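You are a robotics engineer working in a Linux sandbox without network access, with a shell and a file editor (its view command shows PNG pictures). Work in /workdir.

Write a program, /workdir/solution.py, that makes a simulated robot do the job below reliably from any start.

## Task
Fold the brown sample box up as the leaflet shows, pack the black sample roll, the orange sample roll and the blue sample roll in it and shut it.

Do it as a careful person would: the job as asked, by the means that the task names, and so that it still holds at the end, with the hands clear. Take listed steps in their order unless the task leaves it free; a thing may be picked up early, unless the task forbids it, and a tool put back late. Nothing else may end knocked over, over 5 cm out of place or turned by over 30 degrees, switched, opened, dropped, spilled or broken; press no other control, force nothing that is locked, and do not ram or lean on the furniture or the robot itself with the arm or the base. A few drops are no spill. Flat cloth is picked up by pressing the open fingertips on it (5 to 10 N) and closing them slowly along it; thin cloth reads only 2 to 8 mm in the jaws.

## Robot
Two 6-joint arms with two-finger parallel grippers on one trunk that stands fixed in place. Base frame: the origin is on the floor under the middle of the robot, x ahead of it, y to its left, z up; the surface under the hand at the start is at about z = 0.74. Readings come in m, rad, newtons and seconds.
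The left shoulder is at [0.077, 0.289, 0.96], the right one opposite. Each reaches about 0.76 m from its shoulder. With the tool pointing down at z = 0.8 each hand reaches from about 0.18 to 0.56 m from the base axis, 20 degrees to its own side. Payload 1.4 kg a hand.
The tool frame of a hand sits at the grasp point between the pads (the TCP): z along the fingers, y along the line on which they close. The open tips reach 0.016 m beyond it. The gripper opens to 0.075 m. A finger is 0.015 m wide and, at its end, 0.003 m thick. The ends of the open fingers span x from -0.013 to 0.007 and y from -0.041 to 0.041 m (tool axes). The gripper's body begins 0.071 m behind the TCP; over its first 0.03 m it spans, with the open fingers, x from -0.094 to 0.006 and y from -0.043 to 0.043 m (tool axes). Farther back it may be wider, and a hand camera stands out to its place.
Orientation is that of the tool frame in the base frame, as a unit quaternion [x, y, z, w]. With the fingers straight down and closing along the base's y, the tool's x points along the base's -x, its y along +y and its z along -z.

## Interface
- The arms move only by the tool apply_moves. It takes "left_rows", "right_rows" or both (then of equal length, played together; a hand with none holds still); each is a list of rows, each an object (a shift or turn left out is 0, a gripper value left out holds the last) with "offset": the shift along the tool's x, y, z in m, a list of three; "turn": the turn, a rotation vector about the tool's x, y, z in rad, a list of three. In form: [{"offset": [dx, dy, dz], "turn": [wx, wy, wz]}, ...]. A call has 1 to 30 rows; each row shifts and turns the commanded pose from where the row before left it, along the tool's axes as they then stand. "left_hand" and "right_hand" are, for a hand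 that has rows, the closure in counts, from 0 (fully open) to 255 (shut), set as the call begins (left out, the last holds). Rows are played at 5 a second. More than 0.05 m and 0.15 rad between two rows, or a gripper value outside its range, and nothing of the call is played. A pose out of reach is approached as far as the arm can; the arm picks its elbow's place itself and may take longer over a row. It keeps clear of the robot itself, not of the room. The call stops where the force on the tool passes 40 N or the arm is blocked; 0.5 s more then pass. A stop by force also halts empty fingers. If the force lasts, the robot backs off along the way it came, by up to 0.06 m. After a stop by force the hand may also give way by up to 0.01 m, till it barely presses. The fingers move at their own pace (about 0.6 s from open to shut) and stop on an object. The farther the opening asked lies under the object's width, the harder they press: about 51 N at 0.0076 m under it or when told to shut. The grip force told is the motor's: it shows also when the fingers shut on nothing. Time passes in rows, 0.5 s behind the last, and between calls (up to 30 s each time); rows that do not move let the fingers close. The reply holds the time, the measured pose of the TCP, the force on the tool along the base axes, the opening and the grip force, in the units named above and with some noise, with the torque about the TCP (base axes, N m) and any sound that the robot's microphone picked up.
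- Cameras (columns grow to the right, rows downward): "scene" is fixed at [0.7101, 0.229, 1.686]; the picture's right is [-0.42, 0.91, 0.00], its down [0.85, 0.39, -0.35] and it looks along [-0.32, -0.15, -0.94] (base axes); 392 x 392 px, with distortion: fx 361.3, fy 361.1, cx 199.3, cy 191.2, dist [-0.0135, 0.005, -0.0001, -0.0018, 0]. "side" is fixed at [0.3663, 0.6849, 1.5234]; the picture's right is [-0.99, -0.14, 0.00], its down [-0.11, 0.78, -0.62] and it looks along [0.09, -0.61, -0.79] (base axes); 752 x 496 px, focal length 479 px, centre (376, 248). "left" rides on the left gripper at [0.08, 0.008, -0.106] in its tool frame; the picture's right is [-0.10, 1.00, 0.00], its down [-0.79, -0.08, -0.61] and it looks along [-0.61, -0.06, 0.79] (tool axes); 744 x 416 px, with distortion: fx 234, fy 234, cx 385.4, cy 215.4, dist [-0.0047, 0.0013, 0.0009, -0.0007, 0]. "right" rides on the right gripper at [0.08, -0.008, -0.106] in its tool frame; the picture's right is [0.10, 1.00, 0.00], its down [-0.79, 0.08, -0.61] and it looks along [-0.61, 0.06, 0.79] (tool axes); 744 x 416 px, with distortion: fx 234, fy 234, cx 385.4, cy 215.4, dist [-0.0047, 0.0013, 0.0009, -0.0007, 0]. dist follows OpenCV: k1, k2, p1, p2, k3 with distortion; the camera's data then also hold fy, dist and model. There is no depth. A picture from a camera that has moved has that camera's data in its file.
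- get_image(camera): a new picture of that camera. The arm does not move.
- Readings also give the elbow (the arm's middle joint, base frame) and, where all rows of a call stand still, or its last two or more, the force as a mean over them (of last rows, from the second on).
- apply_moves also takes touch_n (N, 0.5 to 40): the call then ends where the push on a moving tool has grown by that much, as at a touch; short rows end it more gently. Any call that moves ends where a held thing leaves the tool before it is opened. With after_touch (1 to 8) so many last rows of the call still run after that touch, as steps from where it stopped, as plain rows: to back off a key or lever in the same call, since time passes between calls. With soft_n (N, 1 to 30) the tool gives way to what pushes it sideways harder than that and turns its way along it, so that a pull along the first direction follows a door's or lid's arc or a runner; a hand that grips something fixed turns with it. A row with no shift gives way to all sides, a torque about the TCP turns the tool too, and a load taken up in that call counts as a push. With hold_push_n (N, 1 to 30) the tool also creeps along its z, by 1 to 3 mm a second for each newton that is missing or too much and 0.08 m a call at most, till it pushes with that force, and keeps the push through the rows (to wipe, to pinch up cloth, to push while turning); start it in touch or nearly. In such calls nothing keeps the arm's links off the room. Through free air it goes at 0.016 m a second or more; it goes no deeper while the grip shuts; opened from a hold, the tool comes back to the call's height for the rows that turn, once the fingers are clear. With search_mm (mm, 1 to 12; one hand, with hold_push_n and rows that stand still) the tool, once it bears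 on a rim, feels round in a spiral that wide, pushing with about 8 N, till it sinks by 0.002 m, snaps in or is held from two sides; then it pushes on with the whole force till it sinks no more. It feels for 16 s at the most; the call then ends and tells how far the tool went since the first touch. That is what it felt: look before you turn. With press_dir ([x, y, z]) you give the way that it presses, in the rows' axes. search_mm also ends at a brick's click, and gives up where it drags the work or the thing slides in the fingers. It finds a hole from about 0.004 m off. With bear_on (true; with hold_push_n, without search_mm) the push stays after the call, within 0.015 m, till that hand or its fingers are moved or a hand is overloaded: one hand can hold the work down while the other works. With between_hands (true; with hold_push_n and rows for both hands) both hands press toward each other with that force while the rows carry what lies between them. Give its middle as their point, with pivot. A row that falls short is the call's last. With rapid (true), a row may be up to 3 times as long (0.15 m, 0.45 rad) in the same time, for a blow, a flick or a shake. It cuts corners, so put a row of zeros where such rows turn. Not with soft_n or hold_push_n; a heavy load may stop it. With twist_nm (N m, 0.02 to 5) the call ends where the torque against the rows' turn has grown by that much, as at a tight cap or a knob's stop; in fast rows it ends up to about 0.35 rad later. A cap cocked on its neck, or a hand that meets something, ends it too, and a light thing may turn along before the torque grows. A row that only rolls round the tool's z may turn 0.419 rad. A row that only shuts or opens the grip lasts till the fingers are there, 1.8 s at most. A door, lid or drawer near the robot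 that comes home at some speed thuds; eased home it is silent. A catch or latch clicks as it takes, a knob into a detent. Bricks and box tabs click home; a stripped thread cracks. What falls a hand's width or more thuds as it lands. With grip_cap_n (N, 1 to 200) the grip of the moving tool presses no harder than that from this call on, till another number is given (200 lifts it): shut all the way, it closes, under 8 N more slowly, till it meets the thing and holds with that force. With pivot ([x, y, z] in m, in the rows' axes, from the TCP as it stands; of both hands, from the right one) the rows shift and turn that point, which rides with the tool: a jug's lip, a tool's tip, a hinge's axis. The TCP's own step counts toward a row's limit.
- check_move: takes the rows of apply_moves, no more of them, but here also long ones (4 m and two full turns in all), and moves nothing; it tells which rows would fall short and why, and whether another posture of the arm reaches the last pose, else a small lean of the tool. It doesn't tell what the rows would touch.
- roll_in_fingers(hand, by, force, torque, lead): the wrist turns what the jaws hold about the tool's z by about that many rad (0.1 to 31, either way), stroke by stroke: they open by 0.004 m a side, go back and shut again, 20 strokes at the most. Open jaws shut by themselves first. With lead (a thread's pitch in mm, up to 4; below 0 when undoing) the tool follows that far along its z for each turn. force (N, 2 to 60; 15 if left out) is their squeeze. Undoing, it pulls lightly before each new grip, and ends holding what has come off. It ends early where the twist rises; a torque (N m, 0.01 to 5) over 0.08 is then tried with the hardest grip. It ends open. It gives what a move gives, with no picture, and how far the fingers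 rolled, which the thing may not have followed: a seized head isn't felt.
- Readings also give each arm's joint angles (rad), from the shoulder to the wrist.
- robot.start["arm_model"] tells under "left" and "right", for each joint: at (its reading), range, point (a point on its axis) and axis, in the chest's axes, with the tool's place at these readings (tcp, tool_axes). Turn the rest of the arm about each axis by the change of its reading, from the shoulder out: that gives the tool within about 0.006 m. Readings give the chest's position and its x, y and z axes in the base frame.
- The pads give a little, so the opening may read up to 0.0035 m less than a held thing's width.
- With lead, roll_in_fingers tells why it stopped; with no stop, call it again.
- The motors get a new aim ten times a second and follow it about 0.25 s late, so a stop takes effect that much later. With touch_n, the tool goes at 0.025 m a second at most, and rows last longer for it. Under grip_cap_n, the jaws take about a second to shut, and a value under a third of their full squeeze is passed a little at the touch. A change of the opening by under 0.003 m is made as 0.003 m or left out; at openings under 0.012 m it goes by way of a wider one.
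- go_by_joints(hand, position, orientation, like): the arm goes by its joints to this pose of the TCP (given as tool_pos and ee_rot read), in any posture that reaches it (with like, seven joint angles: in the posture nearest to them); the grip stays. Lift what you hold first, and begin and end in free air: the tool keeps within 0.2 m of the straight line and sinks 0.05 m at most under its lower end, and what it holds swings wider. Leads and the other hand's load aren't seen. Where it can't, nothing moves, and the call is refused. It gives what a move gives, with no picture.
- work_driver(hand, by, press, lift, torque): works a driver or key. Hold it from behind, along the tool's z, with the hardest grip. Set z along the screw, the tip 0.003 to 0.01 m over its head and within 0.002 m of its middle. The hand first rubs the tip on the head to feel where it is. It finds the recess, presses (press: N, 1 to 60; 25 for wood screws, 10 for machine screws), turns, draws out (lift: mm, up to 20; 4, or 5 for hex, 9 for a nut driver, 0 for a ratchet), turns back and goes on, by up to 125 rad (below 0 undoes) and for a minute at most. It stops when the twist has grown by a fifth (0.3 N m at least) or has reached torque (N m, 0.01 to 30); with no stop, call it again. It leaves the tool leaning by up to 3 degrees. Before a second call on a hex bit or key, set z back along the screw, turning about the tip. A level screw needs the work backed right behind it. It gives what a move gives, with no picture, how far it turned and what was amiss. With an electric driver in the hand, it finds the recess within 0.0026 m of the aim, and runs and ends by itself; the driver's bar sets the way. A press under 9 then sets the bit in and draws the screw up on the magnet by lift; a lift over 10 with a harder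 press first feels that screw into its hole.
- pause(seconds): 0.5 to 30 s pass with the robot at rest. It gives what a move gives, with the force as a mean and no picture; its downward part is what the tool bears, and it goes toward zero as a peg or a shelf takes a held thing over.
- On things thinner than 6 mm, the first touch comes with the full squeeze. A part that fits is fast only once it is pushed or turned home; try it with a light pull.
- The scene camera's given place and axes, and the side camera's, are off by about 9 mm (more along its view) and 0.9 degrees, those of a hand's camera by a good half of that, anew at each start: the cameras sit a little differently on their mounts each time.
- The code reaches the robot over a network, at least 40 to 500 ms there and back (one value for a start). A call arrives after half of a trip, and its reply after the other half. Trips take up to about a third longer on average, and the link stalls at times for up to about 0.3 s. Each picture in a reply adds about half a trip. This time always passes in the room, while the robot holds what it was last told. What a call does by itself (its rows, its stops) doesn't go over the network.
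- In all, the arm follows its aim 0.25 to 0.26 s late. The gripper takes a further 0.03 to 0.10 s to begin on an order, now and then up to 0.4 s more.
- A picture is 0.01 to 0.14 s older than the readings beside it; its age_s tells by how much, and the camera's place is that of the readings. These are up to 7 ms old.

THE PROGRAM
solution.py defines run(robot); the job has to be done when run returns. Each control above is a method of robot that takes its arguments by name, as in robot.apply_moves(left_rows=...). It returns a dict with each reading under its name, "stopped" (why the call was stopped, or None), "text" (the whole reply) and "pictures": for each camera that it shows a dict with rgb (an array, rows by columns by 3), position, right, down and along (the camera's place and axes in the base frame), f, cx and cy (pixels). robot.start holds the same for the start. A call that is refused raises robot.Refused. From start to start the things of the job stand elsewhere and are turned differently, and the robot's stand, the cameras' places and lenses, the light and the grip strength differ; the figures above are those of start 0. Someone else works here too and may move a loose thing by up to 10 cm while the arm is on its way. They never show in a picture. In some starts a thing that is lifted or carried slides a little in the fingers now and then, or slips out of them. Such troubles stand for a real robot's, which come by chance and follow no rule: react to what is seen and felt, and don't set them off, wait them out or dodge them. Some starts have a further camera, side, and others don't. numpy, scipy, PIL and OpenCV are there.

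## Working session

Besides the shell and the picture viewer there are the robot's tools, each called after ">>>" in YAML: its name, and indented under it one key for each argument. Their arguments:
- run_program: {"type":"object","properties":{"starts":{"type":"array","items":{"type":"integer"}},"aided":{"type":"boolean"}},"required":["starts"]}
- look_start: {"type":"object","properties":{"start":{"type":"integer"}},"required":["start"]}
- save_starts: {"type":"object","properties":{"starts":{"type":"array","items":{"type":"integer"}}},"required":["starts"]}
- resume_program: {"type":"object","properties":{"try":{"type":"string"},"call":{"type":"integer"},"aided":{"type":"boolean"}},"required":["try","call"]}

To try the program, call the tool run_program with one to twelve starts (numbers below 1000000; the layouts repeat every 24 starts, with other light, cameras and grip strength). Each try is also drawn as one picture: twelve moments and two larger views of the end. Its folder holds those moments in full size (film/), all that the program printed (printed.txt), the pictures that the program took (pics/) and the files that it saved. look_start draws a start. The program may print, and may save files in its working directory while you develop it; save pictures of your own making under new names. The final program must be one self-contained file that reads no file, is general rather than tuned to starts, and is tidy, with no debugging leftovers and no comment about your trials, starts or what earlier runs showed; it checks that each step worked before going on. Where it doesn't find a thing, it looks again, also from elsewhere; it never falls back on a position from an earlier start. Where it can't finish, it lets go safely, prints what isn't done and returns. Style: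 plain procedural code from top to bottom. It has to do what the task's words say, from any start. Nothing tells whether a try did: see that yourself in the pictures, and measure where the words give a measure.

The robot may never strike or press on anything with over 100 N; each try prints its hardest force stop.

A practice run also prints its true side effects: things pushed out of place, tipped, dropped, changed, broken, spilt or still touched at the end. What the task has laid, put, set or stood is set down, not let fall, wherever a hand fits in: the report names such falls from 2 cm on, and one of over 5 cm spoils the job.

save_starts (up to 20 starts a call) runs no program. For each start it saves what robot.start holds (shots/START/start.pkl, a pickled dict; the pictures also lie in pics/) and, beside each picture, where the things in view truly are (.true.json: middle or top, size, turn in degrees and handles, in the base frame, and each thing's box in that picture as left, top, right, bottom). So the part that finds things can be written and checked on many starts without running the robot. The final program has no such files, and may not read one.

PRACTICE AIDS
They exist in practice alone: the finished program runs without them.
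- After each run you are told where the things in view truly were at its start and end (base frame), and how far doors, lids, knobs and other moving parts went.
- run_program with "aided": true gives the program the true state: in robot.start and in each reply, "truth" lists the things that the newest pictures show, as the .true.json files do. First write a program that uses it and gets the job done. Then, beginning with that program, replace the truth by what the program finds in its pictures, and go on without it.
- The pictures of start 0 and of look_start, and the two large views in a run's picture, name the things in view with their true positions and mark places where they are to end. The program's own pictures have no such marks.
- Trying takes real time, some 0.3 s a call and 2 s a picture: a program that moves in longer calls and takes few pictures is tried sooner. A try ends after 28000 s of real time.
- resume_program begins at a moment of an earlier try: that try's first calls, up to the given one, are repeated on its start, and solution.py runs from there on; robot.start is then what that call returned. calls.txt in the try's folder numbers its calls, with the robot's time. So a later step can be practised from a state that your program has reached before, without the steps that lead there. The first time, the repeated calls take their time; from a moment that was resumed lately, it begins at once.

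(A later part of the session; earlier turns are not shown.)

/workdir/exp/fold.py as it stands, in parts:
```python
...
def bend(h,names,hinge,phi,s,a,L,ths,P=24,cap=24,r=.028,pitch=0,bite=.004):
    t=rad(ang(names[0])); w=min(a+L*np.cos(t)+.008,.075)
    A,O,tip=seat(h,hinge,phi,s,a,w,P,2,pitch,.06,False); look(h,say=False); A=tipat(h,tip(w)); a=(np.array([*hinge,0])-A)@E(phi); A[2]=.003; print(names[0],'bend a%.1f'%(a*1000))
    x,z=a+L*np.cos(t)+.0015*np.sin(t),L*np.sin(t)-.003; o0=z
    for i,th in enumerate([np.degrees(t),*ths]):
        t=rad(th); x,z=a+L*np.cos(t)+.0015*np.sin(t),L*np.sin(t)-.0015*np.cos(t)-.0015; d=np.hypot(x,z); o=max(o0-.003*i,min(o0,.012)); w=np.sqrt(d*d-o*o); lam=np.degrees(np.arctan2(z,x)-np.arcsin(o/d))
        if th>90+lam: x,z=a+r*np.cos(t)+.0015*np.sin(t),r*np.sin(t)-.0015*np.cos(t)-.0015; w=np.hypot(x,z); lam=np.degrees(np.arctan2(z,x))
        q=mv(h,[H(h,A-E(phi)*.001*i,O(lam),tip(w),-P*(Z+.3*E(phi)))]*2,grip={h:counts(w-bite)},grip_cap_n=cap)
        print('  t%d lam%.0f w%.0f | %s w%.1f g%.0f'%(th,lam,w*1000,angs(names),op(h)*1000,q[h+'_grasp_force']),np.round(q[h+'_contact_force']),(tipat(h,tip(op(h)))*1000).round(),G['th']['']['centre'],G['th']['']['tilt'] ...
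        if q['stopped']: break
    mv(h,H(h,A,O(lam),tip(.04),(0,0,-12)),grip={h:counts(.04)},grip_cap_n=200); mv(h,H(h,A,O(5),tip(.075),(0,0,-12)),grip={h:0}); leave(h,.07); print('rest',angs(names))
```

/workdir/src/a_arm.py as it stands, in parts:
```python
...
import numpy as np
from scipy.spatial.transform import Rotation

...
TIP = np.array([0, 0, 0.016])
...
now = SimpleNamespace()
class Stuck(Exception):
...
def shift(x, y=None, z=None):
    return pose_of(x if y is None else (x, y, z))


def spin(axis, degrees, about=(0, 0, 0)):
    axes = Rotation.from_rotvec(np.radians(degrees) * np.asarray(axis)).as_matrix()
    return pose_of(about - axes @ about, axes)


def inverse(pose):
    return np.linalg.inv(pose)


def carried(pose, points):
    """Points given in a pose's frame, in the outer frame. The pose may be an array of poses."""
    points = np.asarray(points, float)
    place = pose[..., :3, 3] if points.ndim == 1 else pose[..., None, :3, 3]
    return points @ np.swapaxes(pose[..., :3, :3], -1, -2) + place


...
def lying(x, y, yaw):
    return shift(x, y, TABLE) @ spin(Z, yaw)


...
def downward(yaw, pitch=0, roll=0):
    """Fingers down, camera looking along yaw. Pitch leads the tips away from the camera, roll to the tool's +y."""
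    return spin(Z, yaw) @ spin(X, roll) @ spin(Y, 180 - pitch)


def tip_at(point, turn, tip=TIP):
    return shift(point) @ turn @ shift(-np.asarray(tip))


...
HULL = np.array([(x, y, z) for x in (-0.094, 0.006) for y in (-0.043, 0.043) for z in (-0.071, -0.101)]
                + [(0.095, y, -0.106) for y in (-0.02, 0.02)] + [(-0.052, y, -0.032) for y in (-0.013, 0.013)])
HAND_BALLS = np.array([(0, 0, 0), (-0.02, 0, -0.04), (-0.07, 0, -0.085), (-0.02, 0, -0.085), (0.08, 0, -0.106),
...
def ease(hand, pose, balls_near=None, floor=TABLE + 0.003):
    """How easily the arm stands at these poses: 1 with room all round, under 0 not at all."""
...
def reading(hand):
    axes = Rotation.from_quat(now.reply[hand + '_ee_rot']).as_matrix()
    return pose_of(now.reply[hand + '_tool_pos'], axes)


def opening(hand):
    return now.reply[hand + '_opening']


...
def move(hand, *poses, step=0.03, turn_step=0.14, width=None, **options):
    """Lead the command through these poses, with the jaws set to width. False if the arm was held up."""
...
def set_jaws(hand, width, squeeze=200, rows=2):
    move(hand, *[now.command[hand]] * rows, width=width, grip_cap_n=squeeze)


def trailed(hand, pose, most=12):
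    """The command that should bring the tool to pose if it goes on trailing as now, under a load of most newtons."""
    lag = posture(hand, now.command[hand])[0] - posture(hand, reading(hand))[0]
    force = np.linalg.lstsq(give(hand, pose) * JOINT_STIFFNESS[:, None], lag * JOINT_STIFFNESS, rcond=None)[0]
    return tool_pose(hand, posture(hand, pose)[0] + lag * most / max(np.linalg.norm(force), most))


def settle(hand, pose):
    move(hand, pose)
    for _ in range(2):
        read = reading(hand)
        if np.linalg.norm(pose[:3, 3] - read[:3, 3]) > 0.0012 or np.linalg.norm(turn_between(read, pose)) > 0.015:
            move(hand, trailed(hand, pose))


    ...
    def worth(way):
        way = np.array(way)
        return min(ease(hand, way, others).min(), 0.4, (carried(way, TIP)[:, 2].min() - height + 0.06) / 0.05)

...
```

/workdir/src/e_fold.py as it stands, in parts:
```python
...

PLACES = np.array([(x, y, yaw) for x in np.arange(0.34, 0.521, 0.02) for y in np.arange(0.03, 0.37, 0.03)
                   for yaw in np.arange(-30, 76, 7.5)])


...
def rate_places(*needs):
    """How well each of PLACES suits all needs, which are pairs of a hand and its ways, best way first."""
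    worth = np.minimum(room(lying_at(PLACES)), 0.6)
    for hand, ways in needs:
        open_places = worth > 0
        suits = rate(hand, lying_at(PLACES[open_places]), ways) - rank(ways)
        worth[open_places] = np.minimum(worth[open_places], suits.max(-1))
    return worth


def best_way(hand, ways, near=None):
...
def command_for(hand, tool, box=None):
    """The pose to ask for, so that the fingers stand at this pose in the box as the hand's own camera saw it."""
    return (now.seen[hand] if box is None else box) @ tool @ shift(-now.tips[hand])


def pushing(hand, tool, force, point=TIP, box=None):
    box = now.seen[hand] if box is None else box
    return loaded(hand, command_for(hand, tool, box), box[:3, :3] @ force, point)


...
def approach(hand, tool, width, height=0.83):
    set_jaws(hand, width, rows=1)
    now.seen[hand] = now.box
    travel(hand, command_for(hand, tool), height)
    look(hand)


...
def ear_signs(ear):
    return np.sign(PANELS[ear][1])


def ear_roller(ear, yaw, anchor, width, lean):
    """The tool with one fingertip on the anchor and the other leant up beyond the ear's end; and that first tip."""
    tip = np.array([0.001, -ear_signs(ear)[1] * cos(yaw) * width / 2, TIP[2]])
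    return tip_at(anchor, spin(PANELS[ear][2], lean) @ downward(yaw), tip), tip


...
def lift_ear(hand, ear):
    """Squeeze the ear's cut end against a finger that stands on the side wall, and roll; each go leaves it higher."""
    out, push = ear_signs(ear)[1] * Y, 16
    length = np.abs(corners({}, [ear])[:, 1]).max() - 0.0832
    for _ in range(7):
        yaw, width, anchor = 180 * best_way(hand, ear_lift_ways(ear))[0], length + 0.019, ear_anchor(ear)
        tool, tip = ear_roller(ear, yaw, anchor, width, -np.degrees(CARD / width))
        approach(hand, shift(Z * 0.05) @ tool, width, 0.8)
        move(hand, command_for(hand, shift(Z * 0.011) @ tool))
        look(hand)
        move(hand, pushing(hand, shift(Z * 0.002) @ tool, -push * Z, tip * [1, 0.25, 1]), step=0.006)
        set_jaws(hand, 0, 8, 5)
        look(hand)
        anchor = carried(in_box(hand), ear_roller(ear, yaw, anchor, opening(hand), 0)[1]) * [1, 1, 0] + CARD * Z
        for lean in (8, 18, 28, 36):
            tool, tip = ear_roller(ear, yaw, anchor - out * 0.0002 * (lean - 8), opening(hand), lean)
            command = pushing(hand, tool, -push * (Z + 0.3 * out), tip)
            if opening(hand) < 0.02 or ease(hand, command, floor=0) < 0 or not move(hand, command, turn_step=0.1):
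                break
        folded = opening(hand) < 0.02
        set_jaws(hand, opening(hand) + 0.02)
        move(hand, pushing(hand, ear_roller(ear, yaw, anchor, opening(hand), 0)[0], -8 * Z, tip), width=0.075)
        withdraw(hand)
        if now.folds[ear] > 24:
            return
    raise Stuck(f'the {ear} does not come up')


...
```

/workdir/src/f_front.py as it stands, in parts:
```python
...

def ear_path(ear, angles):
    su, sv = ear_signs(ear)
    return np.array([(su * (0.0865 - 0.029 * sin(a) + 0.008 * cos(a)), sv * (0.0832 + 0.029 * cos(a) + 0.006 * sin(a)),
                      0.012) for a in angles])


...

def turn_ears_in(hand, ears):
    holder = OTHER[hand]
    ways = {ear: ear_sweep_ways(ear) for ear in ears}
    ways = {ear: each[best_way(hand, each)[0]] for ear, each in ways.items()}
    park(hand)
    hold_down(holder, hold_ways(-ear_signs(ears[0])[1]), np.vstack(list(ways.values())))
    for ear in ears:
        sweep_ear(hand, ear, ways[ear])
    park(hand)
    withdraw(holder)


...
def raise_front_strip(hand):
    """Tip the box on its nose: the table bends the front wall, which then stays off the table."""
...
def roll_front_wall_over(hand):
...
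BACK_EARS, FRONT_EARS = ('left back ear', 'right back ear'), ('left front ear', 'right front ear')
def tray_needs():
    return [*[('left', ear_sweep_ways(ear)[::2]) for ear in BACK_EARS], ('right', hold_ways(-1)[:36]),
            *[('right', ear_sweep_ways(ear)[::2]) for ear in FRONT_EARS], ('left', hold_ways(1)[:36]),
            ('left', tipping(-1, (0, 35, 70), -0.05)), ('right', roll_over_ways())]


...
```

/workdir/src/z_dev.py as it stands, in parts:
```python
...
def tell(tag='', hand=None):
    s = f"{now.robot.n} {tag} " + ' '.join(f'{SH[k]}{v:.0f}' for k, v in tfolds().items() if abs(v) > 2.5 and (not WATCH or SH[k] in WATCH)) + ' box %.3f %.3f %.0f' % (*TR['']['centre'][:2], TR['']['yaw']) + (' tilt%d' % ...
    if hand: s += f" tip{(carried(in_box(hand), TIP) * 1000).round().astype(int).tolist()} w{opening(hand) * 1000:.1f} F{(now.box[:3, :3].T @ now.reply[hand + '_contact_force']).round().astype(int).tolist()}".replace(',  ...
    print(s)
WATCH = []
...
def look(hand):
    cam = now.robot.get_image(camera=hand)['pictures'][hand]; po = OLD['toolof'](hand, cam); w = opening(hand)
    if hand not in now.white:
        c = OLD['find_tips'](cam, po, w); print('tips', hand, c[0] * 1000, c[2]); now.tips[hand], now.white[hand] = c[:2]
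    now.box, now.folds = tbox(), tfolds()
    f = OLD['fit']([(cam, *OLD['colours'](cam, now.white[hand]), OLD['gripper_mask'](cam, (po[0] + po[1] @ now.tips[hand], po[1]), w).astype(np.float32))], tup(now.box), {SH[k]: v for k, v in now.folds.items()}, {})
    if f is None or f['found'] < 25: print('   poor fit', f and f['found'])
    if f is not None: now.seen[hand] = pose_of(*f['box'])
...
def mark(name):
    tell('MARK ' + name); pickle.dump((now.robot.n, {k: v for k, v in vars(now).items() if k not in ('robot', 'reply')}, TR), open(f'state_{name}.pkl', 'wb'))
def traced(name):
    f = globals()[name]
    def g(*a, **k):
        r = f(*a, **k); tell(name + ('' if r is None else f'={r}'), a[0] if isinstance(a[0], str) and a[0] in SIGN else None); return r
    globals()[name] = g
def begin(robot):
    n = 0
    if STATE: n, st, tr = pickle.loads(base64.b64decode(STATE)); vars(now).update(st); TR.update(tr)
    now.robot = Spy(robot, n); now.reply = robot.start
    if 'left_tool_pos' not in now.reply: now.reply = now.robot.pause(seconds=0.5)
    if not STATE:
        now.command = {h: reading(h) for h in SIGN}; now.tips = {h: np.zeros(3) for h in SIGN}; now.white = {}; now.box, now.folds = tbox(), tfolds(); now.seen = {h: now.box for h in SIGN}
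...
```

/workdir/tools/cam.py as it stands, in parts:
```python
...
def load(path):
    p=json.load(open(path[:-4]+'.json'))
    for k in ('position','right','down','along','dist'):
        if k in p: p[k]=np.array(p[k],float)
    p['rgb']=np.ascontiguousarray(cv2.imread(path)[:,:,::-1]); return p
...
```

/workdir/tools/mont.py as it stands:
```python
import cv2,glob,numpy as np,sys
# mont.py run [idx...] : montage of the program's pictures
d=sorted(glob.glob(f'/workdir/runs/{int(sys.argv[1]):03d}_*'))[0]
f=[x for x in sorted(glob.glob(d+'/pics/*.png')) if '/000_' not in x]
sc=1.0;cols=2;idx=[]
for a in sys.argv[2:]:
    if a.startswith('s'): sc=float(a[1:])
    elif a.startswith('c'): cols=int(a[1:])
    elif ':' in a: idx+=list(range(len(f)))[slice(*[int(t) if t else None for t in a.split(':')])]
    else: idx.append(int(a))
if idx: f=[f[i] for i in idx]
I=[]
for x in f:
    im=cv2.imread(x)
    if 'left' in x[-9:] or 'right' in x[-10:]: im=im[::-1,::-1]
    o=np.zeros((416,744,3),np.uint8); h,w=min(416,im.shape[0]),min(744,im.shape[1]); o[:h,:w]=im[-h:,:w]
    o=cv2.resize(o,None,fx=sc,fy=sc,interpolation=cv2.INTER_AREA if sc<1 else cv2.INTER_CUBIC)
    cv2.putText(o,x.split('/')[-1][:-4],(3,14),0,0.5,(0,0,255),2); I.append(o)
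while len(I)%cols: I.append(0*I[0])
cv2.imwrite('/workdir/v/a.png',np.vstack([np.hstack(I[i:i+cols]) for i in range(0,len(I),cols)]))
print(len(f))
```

View /workdir/runs/042_start16/film.png

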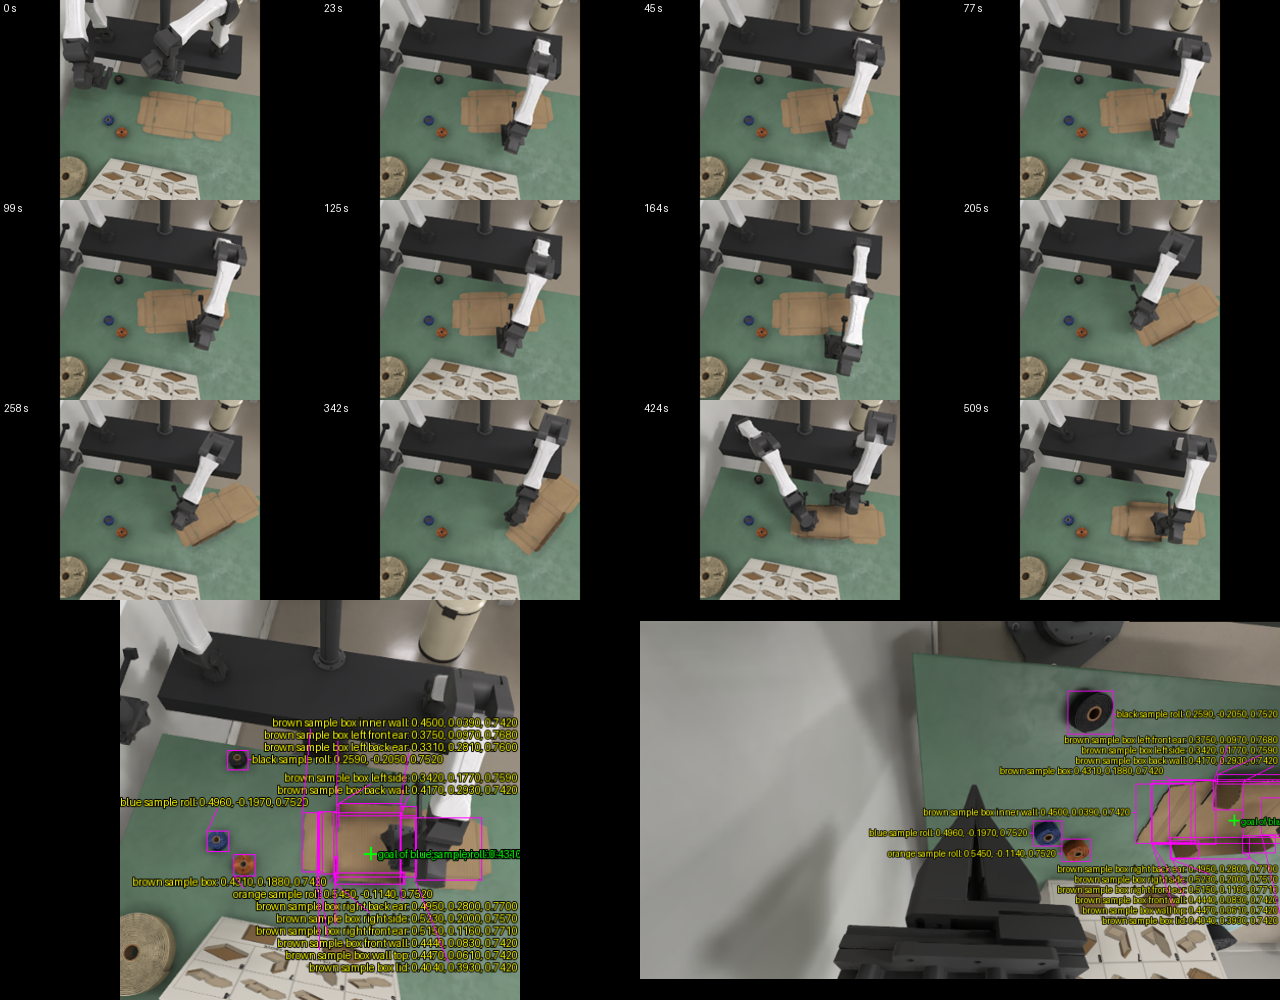

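```bash
cd /workdir; cat > tools/N.py <<'E'
import sys,glob,pickle,json
sys.path.insert(0,'/workdir/tools')
exec(''.join(open(f).read() for f in sorted(glob.glob('/workdir/src/[a-y]_*.py'))))
np.set_printoptions(precision=3,suppress=True,linewidth=200)
SH={'left side':'LS','right side':'RS','left front ear':'LFE','right front ear':'RFE','left back ear':'LBE','right back ear':'RBE','front wall':'FW','wall top':'WT','inner wall':'IW','back wall':'BW','lid':'LID','lid flap':'FL','left lid wing':'LW','right lid wing':'RW'}
def rundir(n,s=''): return sorted(glob.glob(f'/workdir/runs/{n:03d}_*{s}'))[0]
def readlog(d):
    out=[]
    with open(d+'/log.pkl','rb') as f:
        while True:
            try: out.append(pickle.load(f))
            except EOFError: return out
def ypr(T):
    M=T[:3,:3]*[-1,1,-1]; return np.degrees([np.arctan2(-M[0,1],M[1,1]),-np.arctan2(-M[2,0],M[2,2]),np.arcsin(M[2,1])])
def tbox(TR): return lying(*TR['']['centre'][:2],TR['']['yaw'])
def tfolds(TR): return {k:TR[k]['now'] if k in TR else 0 for k in SH}
def tile(I,c,name='a'):
    while len(I)%c: I.append(0*I[0])
    cv2.imwrite(f'/workdir/v/{name}.png',np.vstack([np.hstack(I[i:i+c]) for i in range(0,len(I),c)]))
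E
cat > tools/lg.py <<'E'
exec(open('/workdir/tools/N.py').read())
h=sys.argv[4] if len(sys.argv)>4 else 'left'; W=sys.argv[5].split(',') if len(sys.argv)>5 else SH.values()
for n,name,r,c,TR in readlog(rundir(int(sys.argv[1]))):
    if int(sys.argv[2])<=n<=int(sys.argv[3]) and 'left_tool_pos' in r:
        now.reply=r; B=tbox(TR); T=inverse(B)@reading(h); C=inverse(B)@c[h]; i=lambda v:str(np.round(v).astype(int).tolist()).replace(' ','')
        print(n,i(carried(T,TIP)*1000),i(ypr(T)),'c',i(carried(C,TIP)*1000),i(ypr(C)),'w%.0f g%.0f'%(opening(h)*1000,r[h+'_grasp_force']),'F',i(B[:3,:3].T@r[h+'_contact_force']),' '.join(f'{SH[k]}{v:.0f}' for k,v in tfolds(TR).items() if abs(v)>2 and SH[k] in W),'e%.2f'%ease(h,c[h],floor=0),(r['stopped'] or '')[:20])
E
python tools/lg.py 42 54 80 left RBE; python tools/lg.py 42 153 178 left LFE;  python tools/lg.py 42 370 376 right RS,RFE; ls runs/042_start16/pics | tail -22 | grep png | tr '\n' ' '
```

```text
55 [98,106,0] [2,1,-3] c [90,116,-31] [1,0,-1] w64 g0 F [-1,-1,15]  e1.00 
56 [98,103,-1] [1,0,-4] c [90,115,-31] [1,0,-1] w46 g10 F [1,1,14]  e1.00 
58 [96,99,2] [2,0,5] c [97,80,-30] [2,2,2] w46 g8 F [-4,7,16] RBE10 e1.00 
59 [95,96,5] [2,1,16] c [103,63,-32] [4,3,9] w45 g6 F [-5,8,15] RBE22 e1.00 
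60 [95,94,7] [2,0,26] c [109,48,-39] [6,4,16] w42 g6 F [-2,6,14] RBE31 e1.00 
61 [94,92,8] [3,0,34] c [111,40,-47] [9,6,22] w42 g5 F [-7,9,14] RBE39 e0.64 
62 [93,101,14] [3,0,35] c [110,44,-47] [10,6,22] w61 g0 F [2,4,16] RBE14 e0.64 
63 [97,122,1] [3,2,-2] c [89,129,-17] [3,0,0] w74 g0 F [2,-2,7] RBE4 e1.00 
64 [95,122,60] [3,1,-2] c [97,122,61] [3,2,-2] w74 g0 F [0,1,-2] RBE11 e1.00 
66 [95,123,60] [3,1,-2] c [97,122,61] [3,2,-2] w65 g0 F [0,0,-1] RBE11 e1.00 
67 [101,108,65] [0,1,-3] c [101,106,62] [0,0,-3] w65 g0 F [-2,0,0] RBE11 e1.00 
69 [103,102,15] [1,2,-4] c [102,99,12] [1,2,-5] w65 g0 F [-1,1,1] RBE11 e1.00 
71 [100,104,-1] [1,1,-4] c [89,114,-33] [1,-1,-1] w64 g0 F [0,-1,13] RBE11 e1.00 
72 [101,99,-1] [1,1,-4] c [90,110,-33] [0,-1,-1] w50 g7 F [-1,1,14] RBE11 e1.00 
74 [99,97,3] [2,1,5] c [98,79,-32] [2,1,3] w47 g5 F [0,5,14] RBE23 e1.00 
75 [98,96,5] [2,0,16] c [105,62,-34] [4,3,9] w42 g12 F [-5,8,14] RBE34 e1.00 
76 [97,96,6] [3,1,24] c [108,58,-41] [7,4,16] w41 g6 F [-4,8,15] RBE42 e1.00 
77 [96,93,8] [4,1,32] c [110,46,-49] [9,6,22] w41 g6 F [-6,10,16] RBE51 e0.41 
78 [97,99,13] [3,1,34] c [110,47,-49] [9,6,22] w60 g0 F [-2,5,16] RBE21 e0.41 
79 [101,121,2] [2,1,-2] c [91,132,-18] [3,0,0] w75 g0 F [4,-4,9] RBE10 e1.00 
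80 [99,120,60] [2,1,-2] c [101,121,62] [2,1,-2] w75 g0 F [-1,1,0] RBE16 e1.00 
153 [-103,-113,14] [1,0,0] c [-103,-113,13] [1,0,0] w68 g0 F [0,1,1]  e1.00 
155 [-103,-109,1] [1,0,0] c [-103,-99,-26] [1,1,2] w68 g0 F [-1,4,15]  e1.00 
156 [-103,-109,0] [1,0,0] c [-103,-97,-26] [1,1,2] w58 g7 F [1,0,14]  e1.00 
158 [-103,-105,6] [1,1,-10] c [-120,-49,-29] [1,-1,2] w54 g8 F [0,-5,18] LFE12 e1.00 
159 [-103,-102,12] [1,0,-21] c [-128,-32,-31] [1,-2,-5] w51 g7 F [1,-4,20] LFE24 e0.77 
160 [-102,-100,17] [1,0,-32] c [-134,-23,-35] [3,-3,-13] w47 g5 F [1,-4,20] LFE34 e0.27 
161 [-102,-107,22] [1,0,-33] c [-134,-23,-35] [3,-3,-13] w66 g0 F [0,-4,21] LFE13 e0.27 
162 [-102,-126,5] [2,0,-5] c [-101,-110,-13] [2,1,-2] w75 g0 F [-2,3,10] LFE13 e1.00 
163 [-102,-126,64] [2,-1,-5] c [-102,-126,65] [2,0,-5] w75 g0 F [0,0,-2] LFE13 e1.00 
165 [-102,-127,64] [2,0,-5] c [-102,-126,65] [2,0,-5] w68 g0 F [1,0,0] LFE13 e1.00 
166 [-99,-105,65] [0,0,2] c [-99,-104,62] [0,0,3] w68 g0 F [-1,1,0] LFE13 e1.00 
168 [-102,-111,15] [2,0,0] c [-102,-113,13] [2,0,0] w68 g0 F [1,-1,0] LFE13 e1.00 
170 [-103,-107,1] [1,0,0] c [-101,-99,-26] [2,1,2] w68 g0 F [1,4,17] LFE13 e1.00 
171 [-102,-109,0] [2,0,0] c [-101,-98,-26] [2,1,2] w55 g6 F [1,-1,14] LFE13 e1.00 
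173 [-103,-103,5] [1,0,-10] c [-120,-48,-29] [1,-1,2] w52 g8 F [0,-5,18] LFE26 e1.00 
174 [-103,-102,11] [1,0,-21] c [-128,-32,-31] [2,-2,-5] w48 g7 F [1,-2,20] LFE37 e0.75 
175 [-103,-100,16] [1,0,-32] c [-135,-24,-36] [3,-3,-13] w45 g6 F [0,-4,19] LFE47 e0.25 
176 [-103,-107,21] [1,1,-33] c [-135,-24,-36] [3,-3,-13] w64 g0 F [-1,-5,22] LFE20 e0.25 
177 [-102,-127,6] [2,0,-6] c [-102,-111,-13] [2,1,-2] w75 g0 F [-2,3,9] LFE14 e1.00 
178 [-103,-124,64] [2,-1,-6] c [-102,-127,66] [2,0,-6] w75 g0 F [0,0,-2] LFE15 e1.00 
370 [80,-96,24] [50,42,-2] c [52,-102,-4] [51,37,1] w0 g46 F [-5,-5,4] RS87 RFE31 e1.00 
371 [73,-96,18] [48,41,-2] c [40,-87,-9] [51,37,2] w0 g46 F [2,-3,4] RS84 RFE41 e1.00 
372 [63,-75,19] [50,41,-2] c [31,-60,-8] [53,38,2] w0 g46 F [3,-2,4] RS82 RFE93 e1.00 
373 [60,-59,17] [50,41,-1] c [34,-42,-8] [53,40,3] w0 g46 F [-5,-9,7] RS65 RFE124 e1.00 
374 [61,-59,16] [50,38,0] c [52,-34,-1] [53,41,1] w0 g46 F [-11,-13,10] RS65 RFE125 e0.90 
375 [74,-36,24] [50,43,0] c [74,-30,10] [51,44,0] w0 g46 F [0,1,2] RS49 RFE166 e0.63 
376 [79,-37,19] [50,42,0] c [87,-38,11] [50,43,-1] w0 g46 F [-11,-6,4] RS49 RFE172 e0.44 
374_left.png 376_left.png 380_right.png 384_left.png 389_right.png 403_right.png 405_right.png 408_right.png 422_right.png 424_right.png 427_left.png 
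```

```bash
cd /workdir; python tools/mont.py 42 -9 -8 -7 -3 s0.8 c2; ls runs/042_start16/pics | grep png | tail -16 | tr '\n' ' '; python tools/lg.py 42 368 377 left RS; python tools/lg.py 42 305 310 left LS,LBE
```

```text
4
337_right.png 342_left.png 356_left.png 358_left.png 361_left.png 374_left.png 376_left.png 380_right.png 384_left.png 389_right.png 403_right.png 405_right.png 408_right.png 422_right.png 424_right.png 427_left.png 368 [1,26,2] [0,2,-29] c [-14,48,-43] [0,0,-21] w0 g45 F [0,1,18] RS59 e1.00 
369 [1,26,2] [0,2,-29] c [-14,48,-43] [0,0,-21] w0 g45 F [1,1,18] RS61 e1.00 
370 [1,26,2] [0,2,-29] c [-14,48,-43] [0,0,-21] w0 g46 F [1,2,17] RS87 e1.00 
371 [1,26,2] [0,2,-29] c [-14,48,-43] [0,0,-21] w0 g46 F [1,1,18] RS84 e1.00 
372 [1,26,2] [0,2,-29] c [-14,48,-43] [0,0,-21] w0 g46 F [0,1,18] RS82 e1.00 
373 [1,25,2] [0,2,-29] c [-14,47,-43] [0,0,-21] w0 g46 F [0,1,17] RS65 e1.00 
374 [1,25,2] [0,2,-29] c [-14,47,-43] [0,0,-21] w0 g46 F [0,2,18] RS65 e1.00 
375 [1,26,2] [-1,2,-29] c [-14,47,-43] [-1,0,-21] w0 g46 F [-1,1,18] RS49 e1.00 
376 [1,26,2] [-1,2,-28] c [-14,47,-43] [-1,0,-21] w0 g46 F [-1,2,17] RS49 e1.00 
305 [-101,106,15] [-88,31,2] c [-101,105,12] [-89,31,2] w0 g46 F [0,1,0] LS69 e1.00 
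306 [-98,107,11] [-89,31,0] c [-86,109,10] [-89,31,2] w0 g46 F [-3,0,0] LS72 LBE6 e1.00 
307 [-79,105,11] [-88,31,0] c [-56,107,12] [-89,31,4] w0 g45 F [-4,1,3] LS98 LBE18 e1.00 
308 [-80,105,11] [-87,29,-2] c [-38,93,16] [-89,31,5] w0 g46 F [-7,7,9] LS98 LBE18 e1.00 
309 [-79,105,12] [-87,26,-2] c [-37,76,18] [-89,32,6] w0 g46 F [-4,7,6] LS98 LBE18 e1.00 
310 [-81,99,11] [-86,25,-2] c [-44,58,19] [-90,34,6] w0 g46 F [-3,12,8] LS98 LBE18 e1.00 
```

View /workdir/v/a.png

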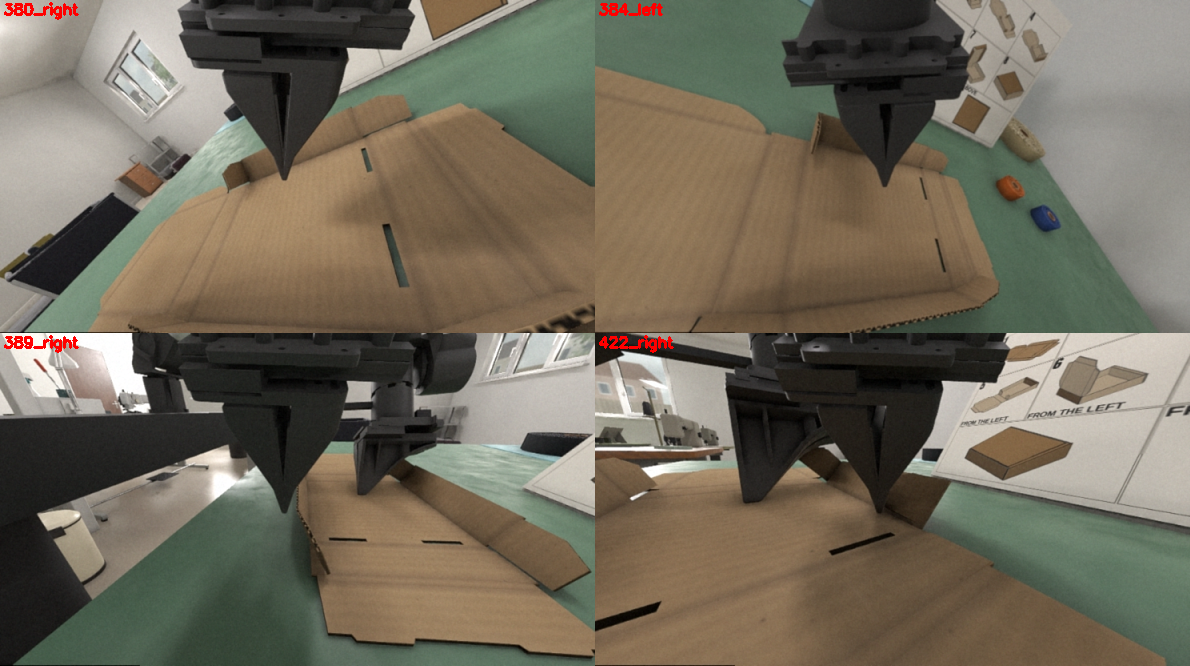

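```bash
cd /workdir; python - <<'E'
p='src/f_front.py'; s=open(p).read()
a=s.index('def ear_path('); b=s.index('def turn_ears_in(')
s=s[:a]+'''# ear's angle; fingertips inward from the ear's crease and outward along the side wall; the tool's lean outward
EAR_SWEEP = [(-0.016, 0.039, 16), (0.002, 0.041, 16), (0.018, 0.035, 12), (0.029, 0.021, 5), (0.033, 0.004, 0),
             (0.031, -0.012, -3), (0.024, -0.024, -6), (0.015, -0.031, -8)]


def ear_sweep_ways(ear):
    su, sv = ear_signs(ear)
    turns = [downward(-90 * sv + aside, pitch, roll) for roll in (0, -10, 10) for aside in (0, -20, 20, -40, 40)
             for pitch in (28, 20, 10)]
    ways = np.array([[tip_at((su * (0.0855 - inward), sv * (0.0832 + outward), 0.013), spin(su * Y, lean) @ turn)
                      for inward, outward, lean in EAR_SWEEP] for turn in turns])
    return np.concatenate([shift(0.05 * Z) @ ways[:, :1], ways, shift(0.05 * Z) @ ways[:, 3:4]], 1)


def sweep_ear(hand, ear, way):
    """Push the ear round with the shut fingers, well past square, since it springs back."""
    approach(hand, way[0], 0)
    settle(hand, command_for(hand, shift(0.02 * Z) @ way[1]))
    for tool in way[1:-1]:
        move(hand, trailed(hand, command_for(hand, tool), 7), step=0.012)
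        tell(f'  {(carried(tool, TIP) * 1000).round()}', hand)
    move(hand, *[command_for(hand, tool) for tool in (*way[6:3:-1], way[-1])], step=0.02)
    look(hand)


'''+s[b:]
s=s.replace("ear_sweep_ways(ear)[::2]","ear_sweep_ways(ear)[:15, ::2]")
open(p,'w').write(s)
p='src/a_arm.py'; s=open(p).read()
s=s.replace("[(0.095, y, -0.106) for y in (-0.02, 0.02)]","[(0.095, y, -0.094) for y in (-0.02, 0.02)]").replace("from scipy.spatial","from scipy import ndimage\nfrom scipy.spatial")
open(p,'w').write(s)
p='src/e_fold.py'; s=open(p).read()
s=s.replace('''PLACES = np.array([(x, y, yaw) for x in np.arange(0.34, 0.521, 0.02) for y in np.arange(0.03, 0.37, 0.03)
                   for yaw in np.arange(-30, 76, 7.5)])
''','''PLACE_GRID = np.stack(np.meshgrid(np.arange(0.34, 0.541, 0.0125), np.arange(0.03, 0.39, 0.025), np.arange(-30, 76, 5),
                                  indexing='ij'), -1)
PLACES = PLACE_GRID.reshape(-1, 3)
''')
s=s.replace('''suits.max(-1))
    return worth
''','''suits.max(-1))
    near_by = ndimage.grey_erosion(worth.reshape(PLACE_GRID.shape[:3]), footprint=ndimage.generate_binary_structure(3, 1))
    return np.where(worth > 0, (worth + near_by.ravel().clip(0)) / 2, worth)
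''')
s=s.replace("        move(hand, pushing(hand, ear_roller(ear, yaw, anchor, opening(hand), 0)[0], -8 * Z, tip), width=0.075)\n","")
s=s.replace("        set_jaws(hand, opening(hand) + 0.02)\n","        set_jaws(hand, max(opening(hand) + 0.012, 0.05))\n").replace("        folded = opening(hand) < 0.02\n","")
open(p,'w').write(s)
E
cat > exp/f2.py <<'E'
for n in ('withdraw','let_go','hold_down','sweep_ear','take_from_above'): traced(n)
def run(robot):
    begin(robot); WATCH[:]='LS RS LBE RBE'.split()
    turn_ears_in('left',BACK_EARS); mark('be'); WATCH[:]='LS RS LFE RFE'.split()
    turn_ears_in('right',FRONT_EARS); mark('fe'); WATCH[:]='LS RS LFE RFE FW WT IW'.split()
    raise_front_strip('left'); mark('strip')
    roll_front_wall_over('right'); mark('fw')
E
./mk f2 42 tray
```

```text
resume 042_start16 292
```

>>> resume_program:
  try: "042_start16"
  call: 292
  aided: true

```text
start 16: the program ran to its end; ended at 573 s after 131 calls; force stops 0; side effects: none; picture: runs/043_start16/film.png
truly, at the start (base frame, m): brown sample box middle [0.401, 0.112, 0.741], turned 2.0 degrees; black sample roll middle [0.259, -0.205, 0.752], turned -180.0 degrees; brown sample box inside top [0.401, 0.114, 0.743], turned 2.0 degrees; orange sample roll middle [0.545, -0.114, 0.752], turned 149.0 degrees; blue sample roll middle [0.496, -0.197, 0.752], turned -14.0 degrees; brown sample box left side middle [0.301, 0.109, 0.741], turned to 0.0 degrees (shut 90.0, open 0.0); brown sample box left front ear middle [0.305, 0.003, 0.741], turned to 0.0 degrees (shut 90.0, open 0.0); brown sample box left back ear middle [0.298, 0.214, 0.741], turned to 0.0 degrees (shut 90.0, open 0.0); brown sample box front wall middle [0.405, 0.007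, 0.741], turned to -0.0 degrees (shut 90.0, open 0.0); brown sample box inner wall middle [0.406, -0.038, 0.741], turned to 0.0 degrees (shut 90.0, open 0.0); brown sample box wall top middle [0.406, -0.016, 0.741], turned to 0.0 degrees (shut 90.0, open 0.0); brown sample box back wall middle [0.398, 0.218, 0.741], turned to -0.0 degrees (shut 90.0, open 0.0); brown sample box right side middle [0.502, 0.116, 0.741], turned to 0.0 degrees (shut 90.0, open 0.0); brown sample box right front ear middle [0.505, 0.009, 0.741], turned to 0.0 degrees (shut 90.0, open 0.0); brown sample box left lid wing middle [0.303, 0.318, 0.741], turned to 0.0 degrees (shut 90.0, open 0.0); brown sample box right back ear middle [0.498, 0.221, 0.741], turned to 0.0 degrees (shut 90.0, open 0.0)
truly, at the end (base frame, m): brown sample box middle [0.426, 0.19, 0.742], turned 7.0 degrees; black sample roll middle [0.259, -0.205, 0.752], turned -180.0 degrees; brown sample box inside top [0.425, 0.192, 0.743], turned 7.0 degrees; orange sample roll middle [0.545, -0.114, 0.752], turned 149.0 degrees; blue sample roll middle [0.496, -0.197, 0.752], turned -14.0 degrees; brown sample box left back ear middle [0.347, 0.271, 0.766], turned to 73.8 degrees (shut 90.0, open 0.0); brown sample box right back ear middle [0.487, 0.287, 0.768], turned to 76.6 degrees (shut 90.0, open 0.0); brown sample box back wall middle [0.413, 0.295, 0.742], turned to 0.0 degrees (shut 90.0, open 0.0); brown sample box left side middle [0.338, 0.18, 0.759], turned to 69.4 degrees (shut 90.0, open 0.0); brown sample box right side middle [0.516, 0.201, 0.758], turned to 60.1 degrees (shut 90.0, open 0.0); brown sample box left front ear middle [0.37, 0.096, 0.767], turned to 80.8 degrees (shut 90.0, open 0.0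); brown sample box front wall middle [0.438, 0.085, 0.742], turned to 1.0 degrees (shut 90.0, open 0.0); brown sample box wall top middle [0.441, 0.064, 0.745], turned to 42.3 degrees (shut 90.0, open 0.0); brown sample box right front ear middle [0.528, 0.095, 0.758], turned to 1.3 degrees (shut 90.0, open 0.0); brown sample box inner wall middle [0.443, 0.048, 0.76], turned to 0.3 degrees (shut 90.0, open 0.0); brown sample box lid middle [0.401, 0.395, 0.742], turned to -0.1 degrees (shut 90.0, open 0.0)
truly, parts that move: brown sample box left side turns from 90 (shut) to 0 (open) degrees: 0 at the start, -0.1 to 84.6 on the way, 69.4 at the end; brown sample box left front ear turns from 90 (shut) to 0 (open) degrees: 0 at the start, 0 to 158.9 on the way, 80.8 at the end; brown sample box left back ear turns from 90 (shut) to 0 (open) degrees: 0 at the start, -0.8 to 144.8 on the way, 73.8 at the end; brown sample box front wall turns from 90 (shut) to 0 (open) degrees: -0 at the start, -0 to 3.1 on the way, 1 at the end; brown sample box inner wall turns from 90 (shut) to 0 (open) degrees: 0 at the start, 0 to 9.9 on the way, 0.3 at the end; brown sample box wall top turns from 90 (shut) to 0 (open) degrees: 0 at the start, 0 to 85 on the way, 42.3 at the end; brown sample box back wall turns from 90 (shut) to 0 (open) degrees: -0 at the start, -1.4 to 1.5 on the way, 0 at the end; brown sample box right side turns from 90 (shut) to 0 (open) degrees: 0 at the start, -0.1 to 83.7 on the way, 60.1 at the end
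7 tip[62,-105,59] w0.0 F[-7,-5,-1]
366 withdraw LS65 RS60 LFE82 box 0.421 0.193 7 tip[-15,26,58] w0.0 F[0,1,-3]
366 MARK fe LS65 RS60 LFE82 box 0.421 0.193 7
tip 0 0.6
374 take_from_above=True LS71 RS60 LFE82 box 0.423 0.192 8 tip[-86,-50,18] w2.0 F[-1,1,1]
375   tip LS72 RS60 LFE82 FW3 WT4 box 0.422 0.190 8 tilt10 tip[-88,-55,25] w2.0 F[0,2,1]
376   tip LS72 RS60 LFE81 FW3 WT10 IW6 box 0.424 0.182 8 tilt19 tip[-89,-62,34] w2.0 F[-1,4,5]
377   tip LS72 RS60 LFE81 FW3 WT17 IW9 box 0.425 0.174 7 tilt28 tip[-89,-69,41] w2.0 F[-5,6,10]
378   tip LS73 RS60 LFE81 FW3 WT24 IW9 box 0.428 0.164 7 tilt36 tip[-89,-73,45] w2.0 F[-3,6,10]
379   tip LS73 RS60 LFE81 FW3 WT34 IW9 box 0.431 0.149 6 tilt46 tip[-89,-81,51] w2.0 F[-3,6,11]
380   tip LS73 RS60 LFE81 FW3 WT45 IW8 box 0.433 0.132 5 tilt56 tip[-90,-88,56] w2.0 F[-3,3,13]
381   tip LS74 RS60 LFE81 FW3 WT56 IW7 box 0.436 0.112 4 tilt66 tip[-90,-97,59] w2.0 F[-2,-3,12]
386 let_go LS70 RS60 LFE81 WT26 box 0.426 0.191 7 tip[-105,-20,67] w40.0 F[1,-2,-1]
386 MARK strip LS70 RS60 LFE81 WT26 box 0.426 0.191 7
roll 6 0.3168974547626011
hold 0 0.6
391 hold_down LS69 RS60 LFE81 WT26 box 0.426 0.191 7 tip[-5,30,-1] w0.0 F[-3,0,21]
398   [22, 0, 0, 32] [   0. -157.   22.] [0. 0.] LS69 RS60 LFE81 WT27 box 0.426 0.191 7 tip[-1,-168,15] w11.9 F[-2,-4,1]
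400   [40, 4, 3, 32] [   0. -144.   44.] [0. 0.] LS69 RS60 LFE81 FW3 WT51 IW8 box 0.426 0.191 7 tip[0,-151,35] w11.9 F[-3,-5,0]
402   [58, 10, 7, 30] [   0. -127.   58.] [0. 0.] LS69 RS60 LFE81 FW3 WT82 IW10 box 0.426 0.191 7 tip[-1,-134,47] w19.4 F[0,-3,-5]
404   [74, 15, 11, 28] [   0. -111.   61.] [0. 0.] LS69 RS60 LFE81 FW3 WT85 IW8 box 0.426 0.191 7 tip[-4,-106,63] w34.8 F[1,-2,0]
406   [86, 22, 17, 25] [  0. -98.  56.] [ 0. -0.] LS69 RS60 LFE81 WT42 box 0.426 0.191 7 tip[4,-76,83] w49.6 F[-2,-2,1]
408   [88, 40, 28, 22] [  0. -87.  46.] [ 0. -0.] LS69 RS60 LFE81 WT42 box 0.426 0.191 7 tip[-2,-87,43] w52.8 F[3,1,0]
410   [86, 62, 42, 18] [  0. -84.  32.] [ 0. -0.] LS69 RS60 LFE81 WT42 box 0.426 0.191 7 tip[1,-84,33] w49.6 F[-2,-2,0]
412   [86, 82, 52, 12] [  0. -84.  22.] [ 0. -0.] LS69 RS60 LFE81 WT42 box 0.426 0.191 7 tip[1,-86,23] w41.8 F[-1,-1,1]
414   [88, 92, 62, 6] [  0. -84.  17.] [0. 0.] LS69 RS60 LFE81 WT42 box 0.426 0.191 7 tip[-1,-83,17] w29.6 F[-1,-1,1]
416 pinch LS69 RS60 LFE81 WT42 box 0.426 0.191 7 tip[2,-82,18] w0.0 F[-3,-1,0]
423 withdraw LS69 RS60 LFE81 WT42 box 0.426 0.190 7 tip[-1,29,63] w0.0 F[-1,0,-2]
423 MARK fw LS69 RS60 LFE81 WT42 box 0.426 0.190 7
```

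```bash
cd /workdir; head -n 46 runs/043_start16/printed.txt | cut -c1-130; python tools/lg.py 43 350 362 right RS,RFE;  python tools/mont.py 43 -20 -19 -18 -17 s0.8 c2; ls runs/043_start16/pics | grep png | tail -22 | tr '\n' ' '
```

```text
hold 96 0.4923364485981308
298 hold_down LS69 RS69 RBE13 box 0.420 0.193 7 tip[-11,-29,-1] w0.0 F[-3,-2,21]
305   [-102.  122.   13.] LS69 RS69 RBE13 box 0.421 0.193 7 tip[-98,122,16] w0.0 F[1,1,2]
306   [-84. 124.  13.] LS71 RS69 LBE10 RBE13 box 0.421 0.193 7 tip[-89,123,12] w0.0 F[-2,-1,1]
307   [-68. 118.  13.] LS83 RS69 LBE31 RBE13 box 0.421 0.193 7 tip[-74,119,11] w0.0 F[-3,0,1]
308   [-57. 104.  13.] LS84 RS69 LBE67 RBE13 box 0.421 0.193 7 tip[-58,107,13] w0.0 F[-2,0,0]
309   [-53.  87.  13.] LS83 RS69 LBE96 RBE13 box 0.421 0.193 7 tip[-51,88,15] w0.0 F[-3,2,2]
310   [-55.  71.  13.] LS81 RS69 LBE117 RBE13 box 0.421 0.193 7 tip[-53,73,14] w0.0 F[-4,0,2]
311   [-62.  59.  13.] LS70 RS69 LBE134 RBE13 box 0.421 0.193 7 tip[-59,58,12] w0.0 F[-1,1,0]
312   [-70.  52.  13.] LS67 RS69 LBE145 RBE13 box 0.421 0.193 7 tip[-66,51,13] w0.0 F[3,0,-2]
314 sweep_ear LS66 RS69 LBE74 RBE13 box 0.421 0.193 7 tip[-58,106,66] w0.0 F[0,-1,-2]
320   [102. 122.  13.] LS66 RS69 LBE74 RBE13 box 0.421 0.193 7 tip[104,123,20] w0.0 F[4,0,-1]
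321   [ 84. 124.  13.] LS66 RS69 LBE74 RBE15 box 0.421 0.193 7 tip[83,122,7] w0.0 F[6,0,-2]
322   [ 68. 118.  13.] LS66 RS69 LBE74 RBE42 box 0.421 0.193 7 tip[70,121,13] w0.0 F[5,1,-1]
323   [ 57. 104.  13.] LS66 RS77 LBE74 RBE74 box 0.421 0.193 7 tip[59,106,14] w0.0 F[3,1,0]
324   [53. 87. 13.] LS66 RS80 LBE74 RBE105 box 0.421 0.193 7 tip[51,87,12] w0.0 F[4,1,-1]
325   [55. 71. 13.] LS66 RS76 LBE74 RBE123 box 0.421 0.193 7 tip[53,73,14] w0.0 F[3,1,-2]
326   [62. 59. 13.] LS66 RS71 LBE74 RBE140 box 0.421 0.193 7 tip[58,58,12] w0.0 F[4,0,0]
327   [70. 52. 13.] LS66 RS61 LBE74 RBE150 box 0.421 0.193 7 tip[65,53,13] w0.0 F[2,1,0]
329 sweep_ear LS66 RS60 LBE74 RBE77 box 0.421 0.193 7 tip[51,104,60] w0.0 F[0,0,-1]
332 withdraw LS66 RS60 LBE74 RBE77 box 0.421 0.193 7 tip[-7,-29,56] w0.0 F[0,0,-1]
332 MARK be LS66 RS60 LBE74 RBE77 box 0.421 0.193 7
hold 61 0.38802802866523184
338 hold_down LS66 RS60 LFE15 box 0.421 0.193 7 tip[-10,29,-1] w0.0 F[-3,2,21]
344   [-102. -122.   13.] LS66 RS60 LFE15 box 0.421 0.193 7 tip[-101,-122,15] w0.0 F[0,-1,2]
345   [ -84. -124.   13.] LS66 RS60 LFE24 box 0.421 0.193 7 tip[-86,-125,12] w0.0 F[-2,-1,1]
346   [ -68. -118.   13.] LS74 RS60 LFE57 box 0.421 0.193 7 tip[-70,-118,10] w0.0 F[-5,-2,1]
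347   [ -57. -104.   13.] LS78 RS60 LFE84 box 0.421 0.193 7 tip[-57,-107,11] w0.0 F[-5,-4,0]
348   [-53. -87.  13.] LS76 RS60 LFE111 box 0.421 0.193 7 tip[-50,-88,13] w0.0 F[-3,-2,0]
349   [-55. -71.  13.] LS74 RS60 LFE125 box 0.421 0.193 7 tip[-53,-74,14] w0.0 F[2,-1,0]
350   [-62. -59.  13.] LS68 RS60 LFE144 box 0.421 0.193 7 tip[-57,-57,12] w0.0 F[-6,-5,0]
351   [-70. -52.  13.] LS65 RS60 LFE159 box 0.421 0.193 7 tip[-70,-51,14] w0.0 F[-7,-6,1]
353 sweep_ear LS65 RS60 LFE82 box 0.421 0.193 7 tip[-59,-102,61] w0.0 F[0,0,-2]
356   [ 102. -122.   13.] LS65 RS60 LFE82 box 0.421 0.193 7 tip[35,-140,56] w0.0 F[-8,-5,0]
356   [  84. -124.   13.] LS65 RS60 LFE82 box 0.421 0.193 7 tip[35,-140,56] w0.0 F[-8,-5,0]
356   [  68. -118.   13.] LS65 RS60 LFE82 box 0.421 0.193 7 tip[35,-140,56] w0.0 F[-8,-5,0]
357   [  57. -104.   13.] LS65 RS60 LFE82 box 0.421 0.193 7 tip[56,-105,9] w0.0 F[-6,-5,1]
358   [ 53. -87.  13.] LS65 RS60 LFE82 box 0.421 0.193 7 tip[55,-87,16] w0.0 F[3,2,-2]
359   [ 55. -71.  13.] LS65 RS60 LFE82 box 0.421 0.193 7 tip[55,-69,17] w0.0 F[-2,0,0]
360   [ 62. -59.  13.] LS65 RS60 LFE82 box 0.421 0.193 7 tip[64,-57,18] w0.0 F[-8,-6,1]
361   [ 70. -52.  13.] LS65 RS60 LFE82 box 0.421 0.193 7 tip[69,-53,13] w0.0 F[-7,-5,1]
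363 sweep_ear LS65 RS60 LFE82 box 0.421 0.193 7 tip[62,-105,59] w0.0 F[-7,-5,-1]
366 withdraw LS65 RS60 LFE82 box 0.421 0.193 7 tip[-15,26,58] w0.0 F[0,1,-3]
366 MARK fe LS65 RS60 LFE82 box 0.421 0.193 7
tip 0 0.6
374 take_from_above=True LS71 RS60 LFE82 box 0.423 0.192 8 tip[-86,-50,18] w2.0 F[-1,1,1]
350 [-57,-37,24] [91,30,2] c [-62,-34,23] [91,30,3] w0 g45 F [-6,-5,0] RS60 e1.00 
351 [-70,-31,25] [91,30,4] c [-76,-30,23] [91,30,5] w0 g46 F [-7,-6,1] RS60 e1.00 
352 [-58,-87,69] [91,30,-8] c [-58,-86,73] [91,30,-9] w0 g46 F [0,0,-2] RS60 e1.00 
354 [-58,-87,69] [91,30,-8] c [-58,-86,73] [91,30,-9] w0 g46 F [0,-1,-1] RS60 e1.00 
355 [43,-125,66] [75,24,3] c [44,-122,69] [75,24,2] w0 g46 F [-8,-5,0] RS60 e-0.01 
357 [67,-88,21] [71,28,-8] c [70,-84,29] [71,29,-9] w0 g45 F [-6,-5,1] RS60 e0.39 
358 [66,-70,29] [71,30,-14] c [66,-67,34] [71,31,-14] w0 g45 F [3,2,-2] RS60 e0.67 
359 [66,-53,30] [70,32,-17] c [65,-51,32] [70,32,-17] w0 g46 F [-2,0,0] RS60 e0.69 
360 [75,-41,32] [70,33,-19] c [72,-41,29] [70,33,-20] w0 g45 F [-8,-6,1] RS60 e0.58 
361 [80,-36,28] [70,33,-21] c [79,-35,25] [70,33,-21] w0 g46 F [-7,-5,1] RS60 e0.47 
362 [64,-90,69] [71,28,-9] c [64,-88,75] [71,29,-9] w0 g46 F [-7,-5,-1] RS60 e0.33 
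4
398_right.png 401_right.png 408_right.png 412_left.png 415_left.png 418_left.png 428_scene.png 432_left.png 435_left.png 440_right.png 445_left.png 447_left.png 450_left.png 452_left.png 454_left.png 456_left.png 458_left.png 460_left.png 462_left.png 464_left.png 467_right.png 470_left.png 
```

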